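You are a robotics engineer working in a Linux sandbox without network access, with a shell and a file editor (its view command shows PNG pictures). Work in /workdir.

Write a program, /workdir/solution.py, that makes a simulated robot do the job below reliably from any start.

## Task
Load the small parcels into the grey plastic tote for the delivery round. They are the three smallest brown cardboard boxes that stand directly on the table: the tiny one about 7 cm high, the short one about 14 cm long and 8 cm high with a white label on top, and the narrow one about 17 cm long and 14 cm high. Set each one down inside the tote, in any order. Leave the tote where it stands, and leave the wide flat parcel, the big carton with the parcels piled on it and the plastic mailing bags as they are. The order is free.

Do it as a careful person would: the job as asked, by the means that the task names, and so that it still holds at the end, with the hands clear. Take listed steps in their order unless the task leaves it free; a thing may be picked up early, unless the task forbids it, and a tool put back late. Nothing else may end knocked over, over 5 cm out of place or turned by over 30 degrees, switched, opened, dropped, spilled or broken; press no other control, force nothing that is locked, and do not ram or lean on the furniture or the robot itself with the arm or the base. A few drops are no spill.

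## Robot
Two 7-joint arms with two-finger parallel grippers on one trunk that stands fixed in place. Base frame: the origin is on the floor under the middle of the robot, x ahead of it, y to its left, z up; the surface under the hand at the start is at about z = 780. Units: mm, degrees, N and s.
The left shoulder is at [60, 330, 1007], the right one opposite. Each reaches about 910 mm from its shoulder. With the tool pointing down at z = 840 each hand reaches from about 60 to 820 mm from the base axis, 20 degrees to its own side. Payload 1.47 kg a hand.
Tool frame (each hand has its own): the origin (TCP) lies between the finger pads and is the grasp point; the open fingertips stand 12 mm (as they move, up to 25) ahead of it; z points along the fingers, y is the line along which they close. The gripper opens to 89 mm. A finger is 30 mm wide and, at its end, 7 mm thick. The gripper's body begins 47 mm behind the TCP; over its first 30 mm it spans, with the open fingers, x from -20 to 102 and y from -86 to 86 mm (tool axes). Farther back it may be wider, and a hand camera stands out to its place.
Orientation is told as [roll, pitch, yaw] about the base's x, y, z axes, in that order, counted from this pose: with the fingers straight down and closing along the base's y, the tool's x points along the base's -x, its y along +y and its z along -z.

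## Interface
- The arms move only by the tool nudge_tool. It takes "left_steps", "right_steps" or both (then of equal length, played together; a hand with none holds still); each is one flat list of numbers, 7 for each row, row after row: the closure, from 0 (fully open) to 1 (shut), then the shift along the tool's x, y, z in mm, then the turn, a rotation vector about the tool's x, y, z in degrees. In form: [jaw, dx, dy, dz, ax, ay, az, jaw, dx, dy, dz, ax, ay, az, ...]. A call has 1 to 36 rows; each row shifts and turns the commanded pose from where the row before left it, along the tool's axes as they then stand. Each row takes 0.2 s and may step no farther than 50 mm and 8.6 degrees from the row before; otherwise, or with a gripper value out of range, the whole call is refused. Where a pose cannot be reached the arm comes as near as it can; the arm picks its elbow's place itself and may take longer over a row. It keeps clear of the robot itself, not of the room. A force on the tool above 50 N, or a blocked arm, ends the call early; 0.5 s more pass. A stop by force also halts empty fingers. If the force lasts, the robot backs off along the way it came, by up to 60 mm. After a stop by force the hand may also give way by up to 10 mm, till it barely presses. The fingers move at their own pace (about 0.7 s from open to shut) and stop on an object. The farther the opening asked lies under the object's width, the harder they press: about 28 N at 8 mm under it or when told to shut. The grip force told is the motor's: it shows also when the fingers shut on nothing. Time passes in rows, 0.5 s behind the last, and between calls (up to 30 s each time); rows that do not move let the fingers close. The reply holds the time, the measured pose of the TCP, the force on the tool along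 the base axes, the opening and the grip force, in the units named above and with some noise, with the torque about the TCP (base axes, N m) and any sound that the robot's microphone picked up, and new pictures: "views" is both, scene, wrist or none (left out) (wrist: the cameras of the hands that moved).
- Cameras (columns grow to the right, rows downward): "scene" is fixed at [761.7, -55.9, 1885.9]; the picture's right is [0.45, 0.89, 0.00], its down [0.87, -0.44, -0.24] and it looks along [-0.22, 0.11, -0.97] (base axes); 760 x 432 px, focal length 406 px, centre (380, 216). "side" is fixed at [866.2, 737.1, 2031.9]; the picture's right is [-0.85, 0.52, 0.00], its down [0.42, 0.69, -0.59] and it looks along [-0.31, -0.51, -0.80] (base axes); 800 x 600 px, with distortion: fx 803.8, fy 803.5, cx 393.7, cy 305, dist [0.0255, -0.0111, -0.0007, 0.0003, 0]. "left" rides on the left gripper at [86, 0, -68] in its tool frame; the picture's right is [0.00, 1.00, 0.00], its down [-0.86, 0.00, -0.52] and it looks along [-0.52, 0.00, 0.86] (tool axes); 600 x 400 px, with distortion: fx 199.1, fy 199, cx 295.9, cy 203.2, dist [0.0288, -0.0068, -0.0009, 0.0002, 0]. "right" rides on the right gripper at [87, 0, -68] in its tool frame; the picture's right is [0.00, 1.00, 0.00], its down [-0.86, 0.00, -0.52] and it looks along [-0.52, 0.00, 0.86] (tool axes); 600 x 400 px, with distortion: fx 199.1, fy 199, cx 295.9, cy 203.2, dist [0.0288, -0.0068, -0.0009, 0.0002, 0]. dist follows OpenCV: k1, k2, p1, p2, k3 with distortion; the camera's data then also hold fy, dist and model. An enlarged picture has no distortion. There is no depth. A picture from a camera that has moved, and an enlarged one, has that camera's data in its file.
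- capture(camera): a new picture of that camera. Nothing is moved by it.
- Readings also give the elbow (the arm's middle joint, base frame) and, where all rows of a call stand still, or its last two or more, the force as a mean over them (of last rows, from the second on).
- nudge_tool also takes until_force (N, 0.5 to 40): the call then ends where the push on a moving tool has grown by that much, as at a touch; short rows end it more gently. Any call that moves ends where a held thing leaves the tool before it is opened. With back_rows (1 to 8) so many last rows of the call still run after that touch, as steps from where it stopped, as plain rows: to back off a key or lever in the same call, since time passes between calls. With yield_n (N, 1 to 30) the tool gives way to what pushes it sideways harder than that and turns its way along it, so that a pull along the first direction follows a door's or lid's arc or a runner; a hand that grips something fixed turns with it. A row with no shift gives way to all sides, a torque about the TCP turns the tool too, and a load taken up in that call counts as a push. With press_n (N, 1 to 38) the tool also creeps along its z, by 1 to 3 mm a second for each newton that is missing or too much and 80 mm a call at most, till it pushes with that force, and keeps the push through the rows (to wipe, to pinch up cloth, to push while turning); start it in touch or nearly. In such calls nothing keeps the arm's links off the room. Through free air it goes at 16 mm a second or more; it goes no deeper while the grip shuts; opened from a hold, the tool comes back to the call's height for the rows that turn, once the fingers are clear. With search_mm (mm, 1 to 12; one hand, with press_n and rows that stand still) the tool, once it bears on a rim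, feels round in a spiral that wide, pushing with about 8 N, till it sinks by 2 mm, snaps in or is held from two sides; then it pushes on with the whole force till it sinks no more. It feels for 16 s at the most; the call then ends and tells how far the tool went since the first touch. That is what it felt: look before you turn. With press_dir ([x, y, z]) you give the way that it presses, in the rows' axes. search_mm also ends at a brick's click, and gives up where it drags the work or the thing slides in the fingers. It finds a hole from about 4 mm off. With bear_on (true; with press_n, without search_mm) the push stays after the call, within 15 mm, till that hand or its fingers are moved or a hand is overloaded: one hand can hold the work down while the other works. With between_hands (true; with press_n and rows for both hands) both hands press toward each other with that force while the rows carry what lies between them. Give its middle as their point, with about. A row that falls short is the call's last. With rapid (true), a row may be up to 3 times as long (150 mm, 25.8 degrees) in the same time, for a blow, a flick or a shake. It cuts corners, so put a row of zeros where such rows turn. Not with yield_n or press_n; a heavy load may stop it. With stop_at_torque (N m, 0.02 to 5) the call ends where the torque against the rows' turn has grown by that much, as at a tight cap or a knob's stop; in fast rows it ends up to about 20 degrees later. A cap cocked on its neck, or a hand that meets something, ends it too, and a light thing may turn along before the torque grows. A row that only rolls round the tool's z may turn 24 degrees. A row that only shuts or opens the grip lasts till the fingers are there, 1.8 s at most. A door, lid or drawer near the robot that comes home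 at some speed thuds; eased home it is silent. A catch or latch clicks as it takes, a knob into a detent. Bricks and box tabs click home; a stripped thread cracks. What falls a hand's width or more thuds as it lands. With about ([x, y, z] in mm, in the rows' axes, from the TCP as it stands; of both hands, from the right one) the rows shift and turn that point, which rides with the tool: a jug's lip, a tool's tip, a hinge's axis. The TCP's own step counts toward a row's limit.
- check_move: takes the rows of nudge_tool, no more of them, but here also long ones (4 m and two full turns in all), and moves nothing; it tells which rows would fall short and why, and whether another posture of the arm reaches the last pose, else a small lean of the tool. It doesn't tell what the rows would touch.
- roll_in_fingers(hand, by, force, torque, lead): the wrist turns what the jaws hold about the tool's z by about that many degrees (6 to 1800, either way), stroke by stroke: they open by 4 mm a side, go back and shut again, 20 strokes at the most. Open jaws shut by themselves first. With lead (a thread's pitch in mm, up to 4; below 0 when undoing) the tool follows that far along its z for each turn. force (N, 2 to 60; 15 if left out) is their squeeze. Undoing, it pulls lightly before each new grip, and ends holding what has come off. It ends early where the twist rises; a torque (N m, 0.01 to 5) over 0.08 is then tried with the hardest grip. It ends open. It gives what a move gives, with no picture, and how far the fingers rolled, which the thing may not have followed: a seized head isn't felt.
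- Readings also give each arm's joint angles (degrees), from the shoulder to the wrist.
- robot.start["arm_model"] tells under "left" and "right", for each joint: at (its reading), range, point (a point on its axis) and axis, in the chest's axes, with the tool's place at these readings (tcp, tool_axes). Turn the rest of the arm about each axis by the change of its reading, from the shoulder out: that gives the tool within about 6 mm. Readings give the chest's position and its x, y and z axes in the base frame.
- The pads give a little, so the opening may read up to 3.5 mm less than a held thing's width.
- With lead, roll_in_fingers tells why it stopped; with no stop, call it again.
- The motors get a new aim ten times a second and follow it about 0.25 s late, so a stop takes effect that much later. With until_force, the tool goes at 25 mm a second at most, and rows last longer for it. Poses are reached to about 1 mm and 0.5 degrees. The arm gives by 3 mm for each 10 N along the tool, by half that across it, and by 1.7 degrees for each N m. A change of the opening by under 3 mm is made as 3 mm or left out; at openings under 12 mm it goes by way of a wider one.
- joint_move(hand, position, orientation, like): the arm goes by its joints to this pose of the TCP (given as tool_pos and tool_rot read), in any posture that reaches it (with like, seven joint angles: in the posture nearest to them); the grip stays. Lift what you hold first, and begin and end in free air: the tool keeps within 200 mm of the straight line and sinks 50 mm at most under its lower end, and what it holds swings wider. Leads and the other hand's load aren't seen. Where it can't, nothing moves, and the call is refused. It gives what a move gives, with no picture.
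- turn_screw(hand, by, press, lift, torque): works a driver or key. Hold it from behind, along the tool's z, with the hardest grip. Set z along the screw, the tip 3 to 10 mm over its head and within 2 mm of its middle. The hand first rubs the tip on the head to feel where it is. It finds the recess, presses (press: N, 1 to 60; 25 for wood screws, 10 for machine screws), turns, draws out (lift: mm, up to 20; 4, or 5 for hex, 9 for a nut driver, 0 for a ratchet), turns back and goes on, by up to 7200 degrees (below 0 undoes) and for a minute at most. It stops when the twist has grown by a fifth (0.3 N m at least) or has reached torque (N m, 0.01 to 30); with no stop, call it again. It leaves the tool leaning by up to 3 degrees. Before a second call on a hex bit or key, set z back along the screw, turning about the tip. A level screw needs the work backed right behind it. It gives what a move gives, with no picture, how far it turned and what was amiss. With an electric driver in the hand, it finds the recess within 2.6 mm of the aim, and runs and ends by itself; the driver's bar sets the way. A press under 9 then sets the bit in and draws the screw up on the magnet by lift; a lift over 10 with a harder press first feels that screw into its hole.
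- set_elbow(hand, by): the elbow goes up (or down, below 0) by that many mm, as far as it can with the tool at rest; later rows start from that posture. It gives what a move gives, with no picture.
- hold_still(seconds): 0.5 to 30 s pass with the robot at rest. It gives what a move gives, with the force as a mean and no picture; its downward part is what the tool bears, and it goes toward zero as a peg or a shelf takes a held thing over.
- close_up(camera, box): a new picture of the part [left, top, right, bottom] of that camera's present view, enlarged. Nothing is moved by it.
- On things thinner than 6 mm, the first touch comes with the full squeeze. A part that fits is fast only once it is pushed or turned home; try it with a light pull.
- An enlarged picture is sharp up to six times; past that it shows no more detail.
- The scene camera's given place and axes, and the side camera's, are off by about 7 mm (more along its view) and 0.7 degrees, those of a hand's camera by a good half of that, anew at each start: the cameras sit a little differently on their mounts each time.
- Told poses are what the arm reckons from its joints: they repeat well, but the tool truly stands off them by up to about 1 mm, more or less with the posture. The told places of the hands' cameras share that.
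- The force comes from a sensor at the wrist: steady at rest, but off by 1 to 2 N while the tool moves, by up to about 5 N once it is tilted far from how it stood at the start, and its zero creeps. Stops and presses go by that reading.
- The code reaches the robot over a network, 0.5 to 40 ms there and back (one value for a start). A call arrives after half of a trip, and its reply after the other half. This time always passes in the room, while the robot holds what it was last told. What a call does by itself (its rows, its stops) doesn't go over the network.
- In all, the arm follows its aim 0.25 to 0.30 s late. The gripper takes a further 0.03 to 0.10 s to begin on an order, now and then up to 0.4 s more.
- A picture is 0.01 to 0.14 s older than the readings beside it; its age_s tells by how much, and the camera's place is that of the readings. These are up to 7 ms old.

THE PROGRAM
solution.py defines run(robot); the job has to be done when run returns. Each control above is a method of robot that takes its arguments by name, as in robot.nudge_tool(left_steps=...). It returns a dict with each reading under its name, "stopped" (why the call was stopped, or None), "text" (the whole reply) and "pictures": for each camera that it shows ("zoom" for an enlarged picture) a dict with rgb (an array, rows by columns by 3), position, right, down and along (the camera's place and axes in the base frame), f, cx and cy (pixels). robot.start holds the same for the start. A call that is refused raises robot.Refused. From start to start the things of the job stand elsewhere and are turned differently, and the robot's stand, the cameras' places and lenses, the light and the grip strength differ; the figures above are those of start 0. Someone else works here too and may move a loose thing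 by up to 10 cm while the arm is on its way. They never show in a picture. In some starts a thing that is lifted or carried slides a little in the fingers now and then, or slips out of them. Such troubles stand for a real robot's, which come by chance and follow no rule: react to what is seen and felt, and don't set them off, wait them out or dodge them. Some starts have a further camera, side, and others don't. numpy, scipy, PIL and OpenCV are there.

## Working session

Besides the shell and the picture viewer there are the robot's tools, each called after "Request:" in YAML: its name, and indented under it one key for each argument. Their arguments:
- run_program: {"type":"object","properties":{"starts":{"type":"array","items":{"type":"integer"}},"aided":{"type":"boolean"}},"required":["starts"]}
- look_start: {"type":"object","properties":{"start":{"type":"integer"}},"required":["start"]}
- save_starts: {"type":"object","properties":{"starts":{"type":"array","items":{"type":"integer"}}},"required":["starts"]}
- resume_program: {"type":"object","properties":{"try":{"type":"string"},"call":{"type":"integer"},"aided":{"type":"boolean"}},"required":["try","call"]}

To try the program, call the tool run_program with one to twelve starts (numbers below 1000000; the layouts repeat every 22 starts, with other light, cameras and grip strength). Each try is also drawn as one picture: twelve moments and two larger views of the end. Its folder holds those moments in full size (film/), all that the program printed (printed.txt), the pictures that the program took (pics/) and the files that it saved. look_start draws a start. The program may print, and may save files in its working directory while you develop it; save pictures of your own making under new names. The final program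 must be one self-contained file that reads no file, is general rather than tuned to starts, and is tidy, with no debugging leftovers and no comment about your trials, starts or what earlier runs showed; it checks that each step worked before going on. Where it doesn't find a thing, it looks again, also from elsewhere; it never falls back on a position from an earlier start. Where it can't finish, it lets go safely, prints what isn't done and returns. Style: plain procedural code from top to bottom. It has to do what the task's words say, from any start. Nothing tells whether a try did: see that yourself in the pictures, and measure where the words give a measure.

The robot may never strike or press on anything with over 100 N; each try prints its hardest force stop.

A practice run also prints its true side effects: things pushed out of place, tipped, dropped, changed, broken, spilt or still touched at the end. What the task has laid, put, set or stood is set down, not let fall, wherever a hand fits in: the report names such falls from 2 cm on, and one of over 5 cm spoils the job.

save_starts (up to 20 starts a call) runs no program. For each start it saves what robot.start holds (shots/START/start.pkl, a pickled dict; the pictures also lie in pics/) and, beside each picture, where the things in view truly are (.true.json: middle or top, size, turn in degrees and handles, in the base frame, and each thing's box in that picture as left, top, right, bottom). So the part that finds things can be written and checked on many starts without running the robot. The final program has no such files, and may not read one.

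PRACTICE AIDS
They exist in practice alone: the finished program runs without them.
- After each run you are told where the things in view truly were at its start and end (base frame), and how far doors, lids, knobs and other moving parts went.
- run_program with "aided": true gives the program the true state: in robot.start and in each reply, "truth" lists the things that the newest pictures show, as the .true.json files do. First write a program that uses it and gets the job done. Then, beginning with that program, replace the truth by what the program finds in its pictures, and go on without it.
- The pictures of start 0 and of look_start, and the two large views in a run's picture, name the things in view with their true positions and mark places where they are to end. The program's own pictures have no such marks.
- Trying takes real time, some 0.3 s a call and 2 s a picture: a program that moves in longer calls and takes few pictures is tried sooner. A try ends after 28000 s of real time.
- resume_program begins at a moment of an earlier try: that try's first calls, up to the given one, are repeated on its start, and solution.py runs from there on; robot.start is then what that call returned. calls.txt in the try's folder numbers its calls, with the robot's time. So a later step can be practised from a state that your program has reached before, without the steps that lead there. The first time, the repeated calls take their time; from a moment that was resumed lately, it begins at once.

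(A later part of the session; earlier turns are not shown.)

View /workdir/my/m1.png

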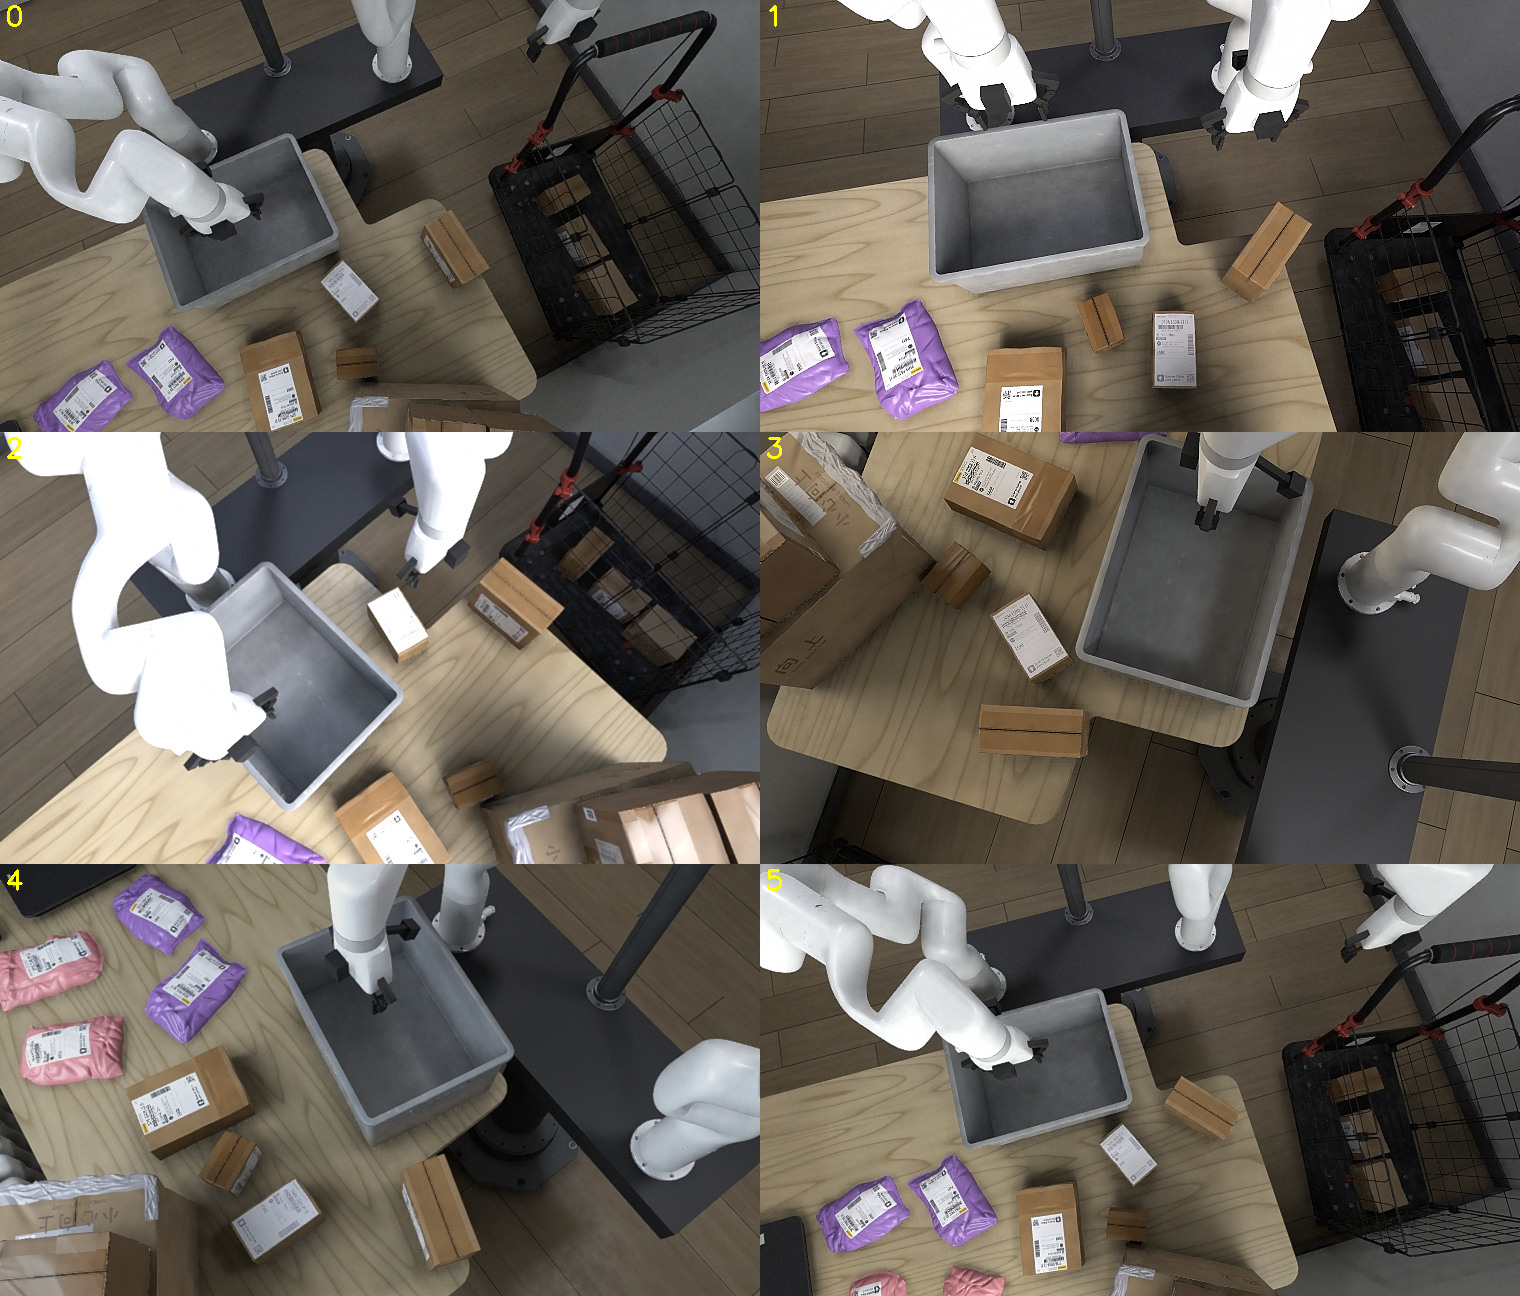

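View /workdir/my/m2.png

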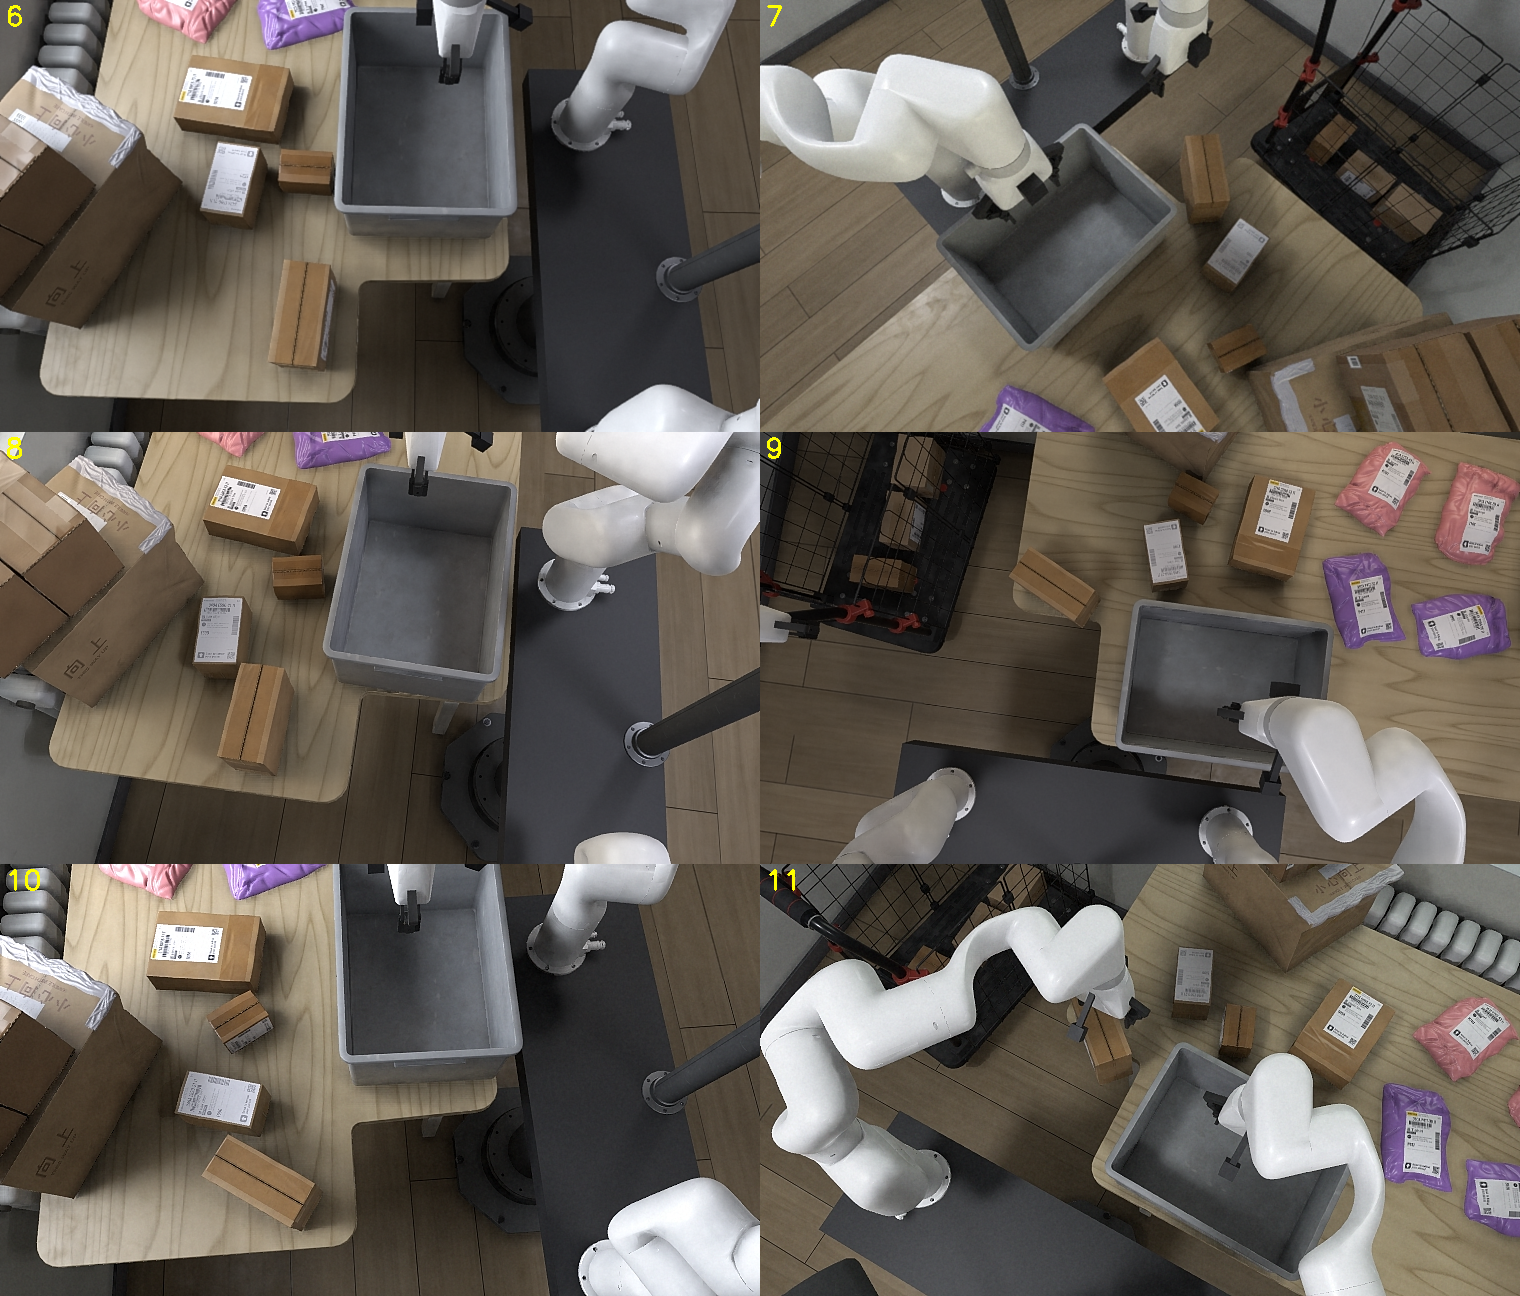

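View /workdir/my/m3.png

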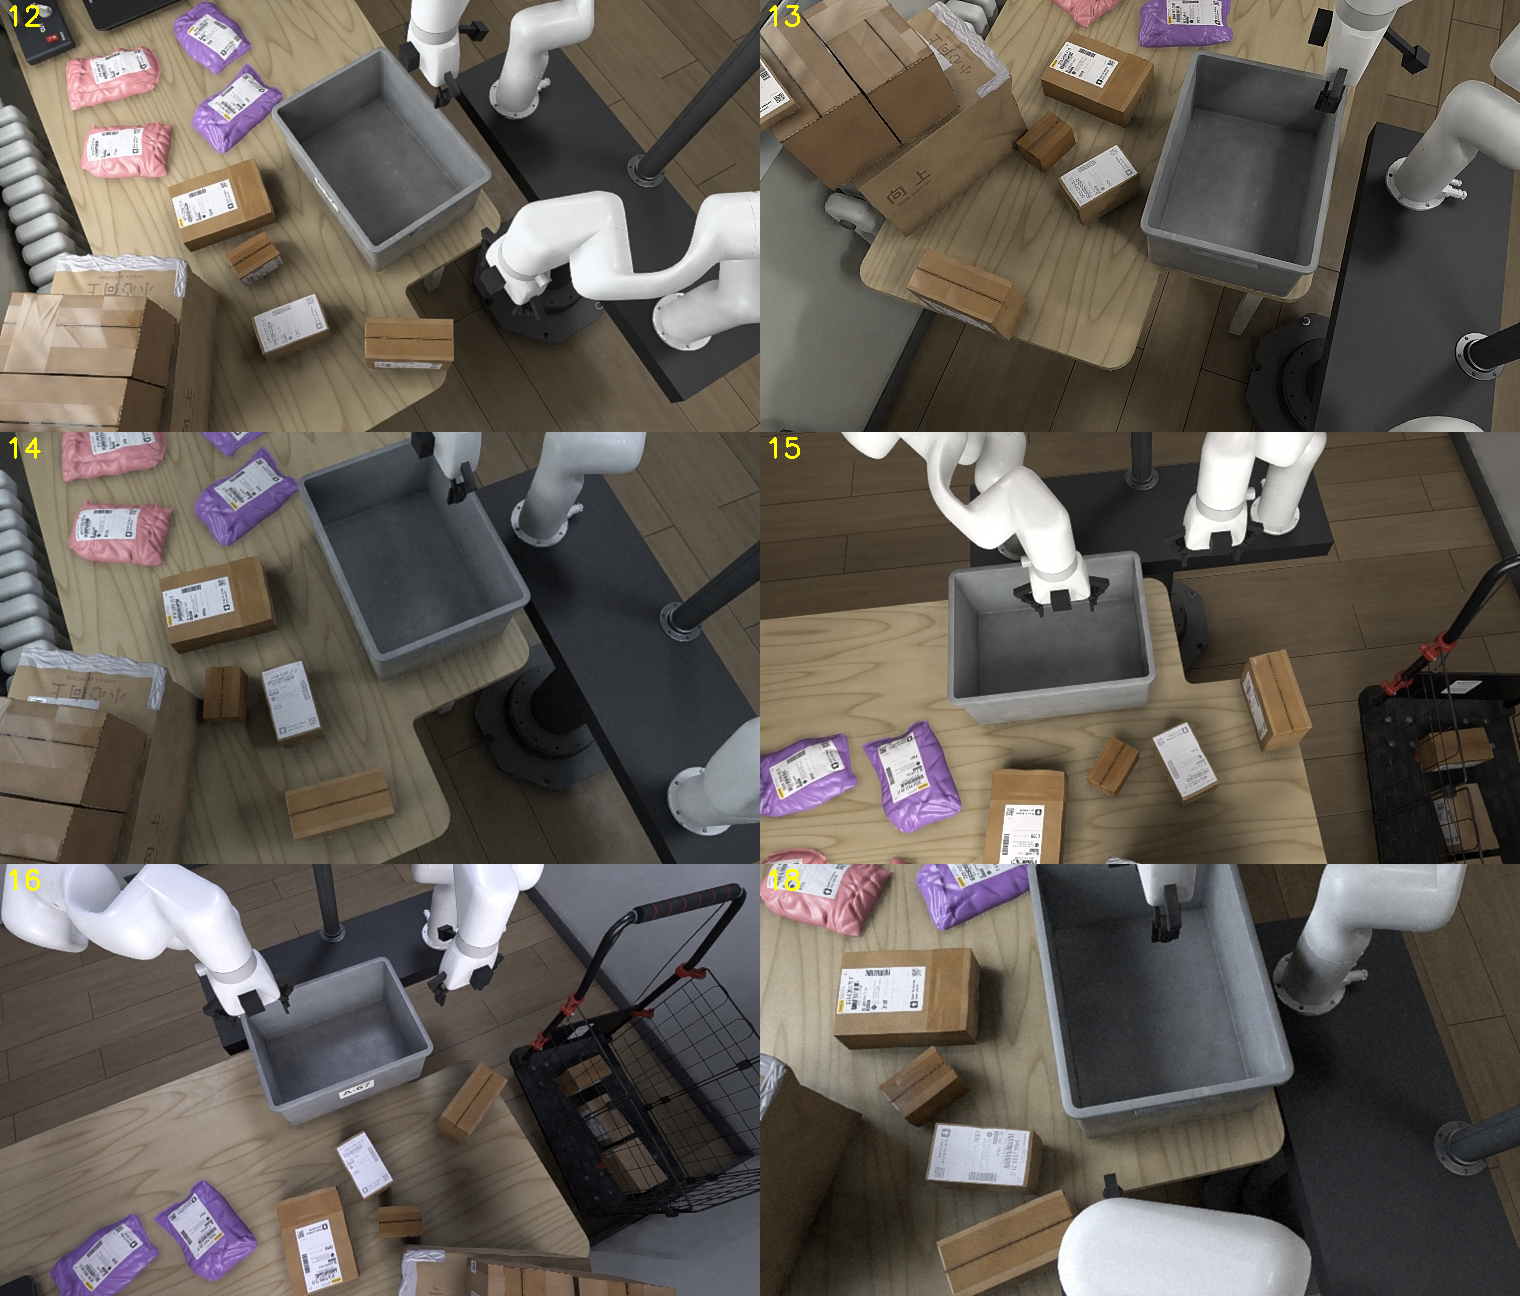

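View /workdir/my/m4.png

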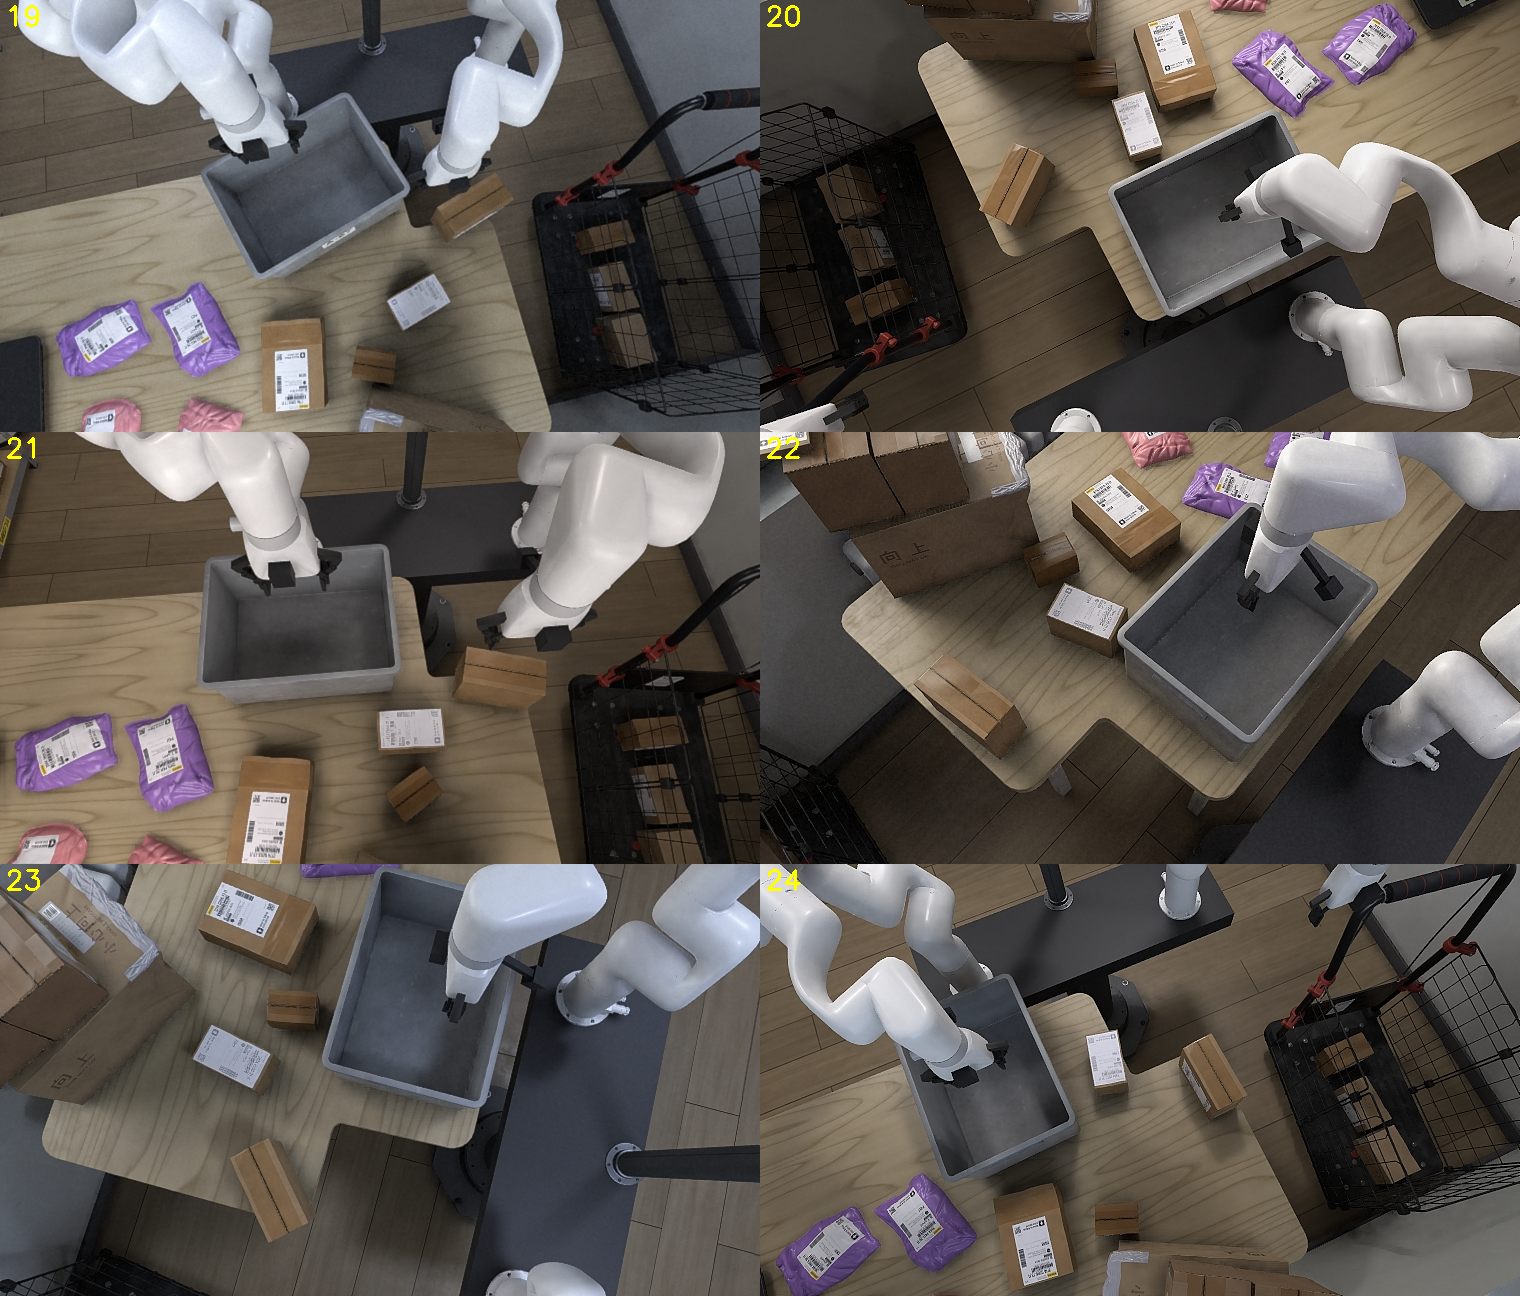

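```bash
cd /workdir; cat > solution.py <<'E'
import numpy as np, pickle, time
from scipy.spatial.transform import Rotation as Rot
R0=np.diag([-1.,1,-1])
def pose(r,h):
    return np.array(r[h+'_tool_pos']), Rot.from_euler('xyz',r[h+'_tool_rot'],degrees=True).as_matrix()@R0
def rows(p,R,p2,R2,jaw,mm=45,deg=8):
    rv=Rot.from_matrix(R.T@R2).as_rotvec(degrees=True)
    n=int(max(1,np.ceil(np.linalg.norm(p2-p)/mm),np.ceil(np.linalg.norm(rv)/deg)))
    out=[]
    for i in range(n):
        Ri=R@Rot.from_rotvec(rv*i/n,degrees=True).as_matrix()
        out+=[jaw,*(Ri.T@(p2-p)/n),*(rv/n)]
    return [float(x) for x in out]
def show(tag,r):
    print('##',tag,{k:v for k,v in r.items() if k not in('pictures','text')})
    print(r['text'])
    for c,p in r.get('pictures',{}).items(): print(c,{a:(b.shape if a=='rgb' else b) for a,b in p.items()})
def run(robot):
    r=robot.start
    print(dir(robot))
    print(r.get('truth'))
    z=robot.close_up(camera='side',box=[240,20,400,200]); show('zoom',z)
    z=robot.close_up(camera='side',box=[580,380,760,560]); show('zoom',z)
    z=robot.close_up(camera='right',box=[0,0,600,400]); show('zoom',z)
    p,R=pose(r,'right')
    c=robot.check_move(right_steps=rows(p,R,np.array([822,-148,830.]),R0,0,mm=100)); show('check',c)
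    c=robot.check_move(right_steps=rows(p,R,np.array([600,-148,1000.]),R0,0,mm=1000)); show('check',c)
    c=robot.check_move(right_steps=[0,0,0,0,0,0,90]*3); show('check',c)
    c=robot.check_move(right_steps=[0,0,0,0,0,0,-90]*3); show('check',c)
    p2=np.array([600,-100,1150.]); 
    r=robot.nudge_tool(right_steps=rows(p,R,p2,R0,0),views='both'); show('move',r)
    p,R=pose(r,'right')
    R2=Rot.from_euler('xyz',[20,-10,30],degrees=True).as_matrix()@R0
    r=robot.nudge_tool(right_steps=rows(p,R,p2,R2,0),views='wrist'); show('move',r)
    z=robot.close_up(camera='right',box=[150,100,450,300]); show('zoom',z)
    z=robot.capture(camera='right'); show('cap',z)
E
```

```text
(no output)
```

Request:
run_program:
  starts: [0]
  aided: true

```text
start 0: the program ran to its end; ended at 5 s after 11 calls; force stops 0; side effects: none; picture: runs/003_start0/film.png
truly, at the start (base frame, mm): narrow parcel middle [683.0, 187.0, 849.0], turned 94.0 degrees; tote top [400.0, -250.0, 784.0], turned -90.0 degrees; short parcel middle [658.0, -91.0, 822.0], turned -73.0 degrees; tiny parcel middle [822.0, -148.0, 813.0], turned -111.0 degrees; tote box middle [400.0, -250.0, 870.0], turned -90.0 degrees; right elastic cord middle [426.0, 731.0, 744.0]; wide flat parcel middle [776.0, -335.0, 811.0], turned -98.0 degrees
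truly, at the end (base frame, mm): narrow parcel middle [683.0, 187.0, 849.0], turned 94.0 degrees; tote top [400.0, -250.0, 784.0], turned -90.0 degrees; short parcel middle [658.0, -91.0, 822.0], turned -73.0 degrees; tiny parcel middle [822.0, -148.0, 813.0], turned -111.0 degrees; tote box middle [400.0, -250.0, 870.0], turned -90.0 degrees; right elastic cord middle [426.0, 731.0, 744.0]; wide flat parcel middle [776.0, -335.0, 811.0], turned -98.0 degrees
5.0, 265.0], 'yaw': -90.0}, {'name': 'short parcel', 'centre': [658.0, -91.0, 822.0], 'size': [83.0, 142.0, 85.0], 'yaw': -73.0, 'tilt': 0, 'foot_top_z': [780.0, 865.0]}, {'name': 'tiny parcel', 'centre': [822.0, -148.0, 813.0], 'size': [100.0, 68.0, 66.0], 'yaw': -111.0, 'tilt': 0, 'foot_top_z': [780.0, 846.0]}, {'name': 'tote box', 'centre': [400.0, -250.0, 870.0], 'size': [400.0, 300.0, 180.0], 'yaw': -90.0, 'tilt': 0, 'foot_top_z': [780.0, 960.0]}, {'name': 'right elastic cord', 'centre': [426.0, 731.0, 744.0], 'corners': [[457.0, 737.0, 547.0], [457.0, 737.0, 547.0], [403.0, 728.0, 943.0], [403.0, 728.0, 943.0]], 'top_z': 943.0}, {'name': 'wide flat parcel', 'centre': [776.0, -335.0, 811.0], 'size': [146.0, 206.0, 62.0], 'yaw': -98.0, 'tilt': 0, 'foot_top_z': [780.0, 842.0]}]}
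1.99 times; it has an f, cx and cy of its own
zoom {'position': array([ 528.9, -167.6, 1199.3]), 'right': array([-0.5232,  0.7851,  0.3314]), 'down': array([0.7452, 0.2328, 0.6247]), 'along': array([ 0.4133,  0.5739, -0.7069]), 'f': 396.3, 'cx': 292.1, 'cy': 203.8, 'age_s': 0.037, 'rgb': (396, 600, 3)}
## cap {'stopped': None, 'taken': '', 'truth': [{'name': 'narrow parcel', 'centre': [683.0, 187.0, 849.0], 'size': [80.0, 168.0, 139.0], 'yaw': 94.0, 'tilt': 0, 'foot_top_z': [780.0, 919.0]}, {'name': 'tote', 'top': [400.0, -250.0, 784.0], 'size': [365.0, 265.0], 'yaw': -90.0}, {'name': 'short parcel', 'centre': [658.0, -91.0, 822.0], 'size': [83.0, 142.0, 85.0], 'yaw': -73.0, 'tilt': 0, 'foot_top_z': [780.0, 865.0]}, {'name': 'tiny parcel', 'centre': [822.0, -148.0, 813.0], 'size': [100.0, 68.0, 66.0], 'yaw': -111.0, 'tilt': 0, 'foot_top_z': [780.0, 846.0]}, {'name': 'tote box', 'centre': [400.0, -250.0, 870.0], 'size': [400.0, 300.0, 180.0], 'yaw': -90.0, 'tilt': 0, 'foot_top_z': [780.0, 960.0]}, {'name': 'right elastic cord', 'centre': [426.0, 731.0, 744.0], 'corners': [[457.0, 737.0, 547.0], [457.0, 737.0, 547.0], [403.0, 728.0, 943.0], [403.0, 728.0, 943.0]], 'top_z': 943.0}, {'name': 'wide flat parcel', 'centre': [776.0, -335.0, 811.0], 'size': [146.0, 206.0, 62.0], 'yaw': -98.0, 'tilt': 0, 'foot_top_z': [780.0, 842.0]}]}
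taken
right {'position': array([ 529.1, -168. , 1199.2]), 'right': array([-0.523 ,  0.7851,  0.3319]), 'down': array([0.7454, 0.2324, 0.6247]), 'along': array([ 0.4133,  0.5742, -0.7068]), 'f': 199.1, 'cx': 295.9, 'cy': 203.2, 'fy': 199.0, 'dist': array([ 0.0288, -0.0068, -0.0009,  0.0002,  0.    ]), 'model': 'radial', 'age_s': 0.024, 'rgb': (400, 600, 3)}
```

```bash
cd /workdir/runs/003_start0; ls . pics film; cat calls.txt | cut -c1-200; sed -E "s/'truth': \[.*\]\}\]/TRUTH/" printed.txt | cut -c1-900 | tail -n +1 | grep -v "^\[{'name" | grep -v '^left_' | head -120
```

```text
.:
calls.txt
film
film.png
pics
printed.txt
solution.py

film:
00_0s.png
01_0s.png
02_0s.png
03_4s.png
04_4s.png
05_4s.png
06_4s.png
07_4s.png
08_4s.png
09_5s.png
10_5s.png
11_5s.png

pics:
000_left.json
000_left.png
000_right.json
000_right.png
000_scene.json
000_scene.png
000_side.json
000_side.png
001_zoom.json
001_zoom.png
002_zoom.json
002_zoom.png
003_zoom.json
003_zoom.png
008_right.json
008_right.png
008_scene.json
008_scene.png
009_right.json
009_right.png
010_zoom.json
010_zoom.png
011_right.json
011_right.png
1 0.1 s close_up
2 0.1 s close_up
3 0.2 s close_up
4 0.2 s check_move
5 0.2 s check_move
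6 0.2 s check_move
7 0.2 s check_move
8 3.6 s nudge_tool
9 5.3 s nudge_tool
10 5.3 s close_up
11 5.4 s capture
['Refused', '__class__', '__delattr__', '__dict__', '__dir__', '__doc__', '__eq__', '__firstlineno__', '__format__', '__ge__', '__getattr__', '__getattribute__', '__getstate__', '__gt__', '__hash__', '__init__', '__init_subclass__', '__le__', '__lt__', '__module__', '__ne__', '__new__', '__reduce__', '__reduce_ex__', '__repr__', '__setattr__', '__sizeof__', '__static_attributes__', '__str__', '__subclasshook__', '__weakref__', '_answer', '_n', 'start']
## zoom {'stopped': None, '3.36 times; it has an f, cx and cy of its own': '', TRUTH}
3.36 times; it has an f, cx and cy of its own
zoom {'position': array([ 866.2,  737.1, 2031.9]), 'right': array([-0.8538,  0.5206,  0.    ]), 'down': array([ 0.4189,  0.687 , -0.5938]), 'along': array([-0.3091, -0.507 , -0.8046]), 'f': 2699.1, 'cx': 647.0, 'cy': 953.7, 'age_s': 0.068, 'rgb': (602, 800, 3)}
## zoom {'stopped': None, '3.35 times; it has an f, cx and cy of its own': '', TRUTH}
3.35 times; it has an f, cx and cy of its own
zoom {'position': array([ 866.2,  737.1, 2031.9]), 'right': array([-0.8538,  0.5206,  0.    ]), 'down': array([ 0.4189,  0.687 , -0.5938]), 'along': array([-0.3091, -0.507 , -0.8046]), 'f': 2693.0, 'cx': -521.5, 'cy': -250.6, 'age_s': 0.108, 'rgb': (602, 800, 3)}
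## zoom {'stopped': None, '1.01 times; it has an f, cx and cy of its own': '', TRUTH}
1.01 times; it has an f, cx and cy of its own
zoom {'position': array([ 359.4, -239.5, 1120.6]), 'right': array([1.8e-03, 1.0e+00, 1.0e-04]), 'down': array([ 0.8549, -0.0015,  0.5188]), 'along': array([ 5.188e-01, -8.000e-04, -8.549e-01]), 'f': 201.2, 'cx': 296.1, 'cy': 200.2, 'age_s': 0.025, 'rgb': (396, 600, 3)}
## check {'stopped': None, 'right hand would fall short': 'row 5 (row 5: joint 1 at its end (1 is at the shoulder); short by 87.0 mm and 0.0 degrees; no clear posture reaches the last pose from here; it does with the tool turned by [0.0, -30.0, 0.0] degrees about the base axes)', TRUTH}
right hand would fall short: row 5 (row 5: joint 1 at its end (1 is at the shoulder); short by 87.0 mm and 0.0 degrees; no clear posture reaches the last pose from here; it does with the tool turned by [0.0, -30.0, 0.0] degrees about the base axes)
## check {'stopped': None, 'every row is in reach': '', TRUTH}
every row is in reach
## check {'stopped': None, 'every row is in reach': '', TRUTH}
every row is in reach
## check {'stopped': None, 'right hand would fall short': "row 1, 2, 3 (row 1: the arm would meet the robot's body; short by 0.0 mm and 13.0 degrees; another posture of the arm reaches the last pose)", TRUTH}
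right hand would fall short: row 1, 2, 3 (row 1: the arm would meet the robot's body; short by 0.0 mm and 13.0 degrees; another posture of the arm reaches the last pose)
## move {'stopped': None, 't': 3.6, 'left_tool_pos': [393.7, 551.1, 1096.2], 'left_tool_rot': [0.1, 0.0, 0.0], 'left_ft_force': [-0.1, 0.0, 0.3], 'left_ft_torque': [0.01, -0.01, 0.0], 'left_width': 88.7, 'left_gripper_force': 0.1, 'left_joint angles': [-37.7, -14.9, 3.5, 111.2, 0.9, 83.6, 145.6], 'left_elbow': [42.1, 312.0, 1303.9], 'right_tool_pos': [600.3, -100.2, 1149.9], 'right_tool_rot': [0.1, -0.2, -0.1], 'right_ft_force': [0.2, -0.1, 0.5], 'right_ft_torque': [0.02, 0.03, -0.01], 'right_width': 88.7, 'right_gripper_force': 0.1, 'right_joint angles': [17.7, 33.9, 12.0, 39.4, -7.0, 107.0, -154.2], 'right_elbow': [253.0, -257.0, 1221.9], "right joints allow a turn about the tool's z of": [340.0, -20.0], 'chest position': [-0.1, -0.2, 1007.0], 'chest axes': [[1.0, 0.0, 0.0001], [0.0, 1.0, 0.0001], [-0.0001, -0.0001, 1.0]], TRUTH}
t: 3.6
right_tool_pos: [600.3, -100.2, 1149.9]
right_tool_rot: [0.1, -0.2, -0.1]
right_ft_force: [0.2, -0.1, 0.5]
right_ft_torque: [0.02, 0.03, -0.01]
right_width: 88.7
right_gripper_force: 0.1
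right_joint angles: [17.7, 33.9, 12.0, 39.4, -7.0, 107.0, -154.2]
right_elbow: [253.0, -257.0, 1221.9]
right joints allow a turn about the tool's z of: [340.0, -20.0]
chest position: [-0.1, -0.2, 1007.0]
chest axes: [[1.0, 0.0, 0.0001], [0.0, 1.0, 0.0001], [-0.0001, -0.0001, 1.0]]
scene {'position': array([ 761.7,  -55.9, 1885.9]), 'right': array([0.4511, 0.8925, 0.    ]), 'down': array([ 0.8653, -0.4374, -0.2449]), 'along': array([-0.2186,  0.1105, -0.9695]), 'f': 405.9, 'cx': 380.0, 'cy': 216.0, 'age_s': 0.093, 'rgb': (432, 760, 3)}
right {'position': array([ 513.9,  -99.3, 1218.3]), 'right': array([ 0.0018,  1.    , -0.001 ]), 'down': array([ 0.8538, -0.001 ,  0.5206]), 'along': array([ 0.5206, -0.0019, -0.8538]), 'f': 199.1, 'cx': 295.9, 'cy': 203.2, 'fy': 199.0, 'dist': array([ 0.0288, -0.0068, -0.0009,  0.0002,  0.    ]), 'model': 'radial', 'age_s': 0.026, 'rgb': (400, 600, 3)}
## move {'stopped': None, 't': 5.3, 'left_tool_pos': [393.9, 551.1, 1096.2], 'left_tool_rot': [0.0, 0.0, 0.0], 'left_ft_force': [0.0, -0.1, -0.2], 'left_ft_torque': [0.01, 0.01, -0.01], 'left_width': 88.7, 'left_gripper_force': 0.2, 'left_joint angles': [-37.7, -14.9, 3.5, 111.2, 0.9, 83.7, 145.6], 'left_elbow': [42.9, 311.9, 1304.0], 'right_tool_pos': [599.6, -99.5, 1150.3], 'right_tool_rot': [19.7, -9.8, 30.2], 'right_ft_force': [-0.6, 0.2, -0.3], 'right_ft_torque': [0.0, -0.06, -0.03], 'right_width': 88.7, 'right_gripper_force': 0.1, 'right_joint angles': [-27.5, 38.5, 75.5, 62.4, -19.2, 91.7, -175.3], 'right_elbow': [254.1, -374.1, 1228.0], "right joints allow a turn about the tool's z of": [360.0, -10.0], 'chest position': [-0.0, -0.2, 1007.0], 'chest axes': [[1.0, -0.0002, 0.0], [0.0002, 1.0, 0.0], [0.0, 0.0, 1.0]], TRUTH}
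t: 5.3
right_tool_pos: [599.6, -99.5, 1150.3]
right_tool_rot: [19.7, -9.8, 30.2]
right_ft_force: [-0.6, 0.2, -0.3]
right_ft_torque: [0.0, -0.06, -0.03]
right_width: 88.7
right_gripper_force: 0.1
right_joint angles: [-27.5, 38.5, 75.5, 62.4, -19.2, 91.7, -175.3]
right_elbow: [254.1, -374.1, 1228.0]
right joints allow a turn about the tool's z of: [360.0, -10.0]
chest position: [-0.0, -0.2, 1007.0]
chest axes: [[1.0, -0.0002, 0.0], [0.0002, 1.0, 0.0], [0.0, 0.0, 1.0]]
right {'position': array([ 528.6, -166.8, 1199.5]), 'right': array([-0.5227,  0.7858,  0.3305]), 'down': array([0.745 , 0.2326, 0.6252]), 'along': array([ 0.4145,  0.5731, -0.7069]), 'f': 199.1, 'cx': 295.9, 'cy': 203.2, 'fy': 199.0, 'dist': array([ 0.0288, -0.0068, -0.0009,  0.0002,  0.    ]), 'model': 'radial', 'age_s': 0.041, 'rgb': (400, 600, 3)}
## zoom {'stopped': None, '1.99 times; it has an f, cx and cy of its own': '', TRUTH}
1.99 times; it has an f, cx and cy of its own
zoom {'position': array([ 528.9, -167.6, 1199.3]), 'right': array([-0.5232,  0.7851,  0.3314]), 'down': array([0.7452, 0.2328, 0.6247]), 'along': array([ 0.4133,  0.5739, -0.7069]), 'f': 396.3, 'cx': 292.1, 'cy': 203.8, 'age_s': 0.037, 'rgb': (396, 600, 3)}
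## cap {'stopped': None, 'taken': '', TRUTH}
taken
right {'position': array([ 529.1, -168. , 1199.2]), 'right': array([-0.523 ,  0.7851,  0.3319]), 'down': array([0.7454, 0.2324, 0.6247]), 'along': array([ 0.4133,  0.5742, -0.7068]), 'f': 199.1, 'cx': 295.9, 'cy': 203.2, 'fy': 199.0, 'dist': array([ 0.0288, -0.0068, -0.0009,  0.0002,  0.    ]), 'model': 'radial', 'age_s': 0.024, 'rgb': (400, 600, 3)}
```

```bash
cd /workdir/runs/003_start0/pics; python3 -c "
import cv2,numpy as np
a=[cv2.imread(f) for f in ['001_zoom.png','002_zoom.png','008_right.png','010_zoom.png']]
top=np.hstack([cv2.resize(x,(600,452),interpolation=cv2.INTER_AREA) for x in a[:2]])
bot=np.hstack([cv2.resize(x,(600,400)) for x in a[2:]])
cv2.imwrite('/workdir/my/a.png',np.vstack([top,bot]))"
```

```text
(no output)
```

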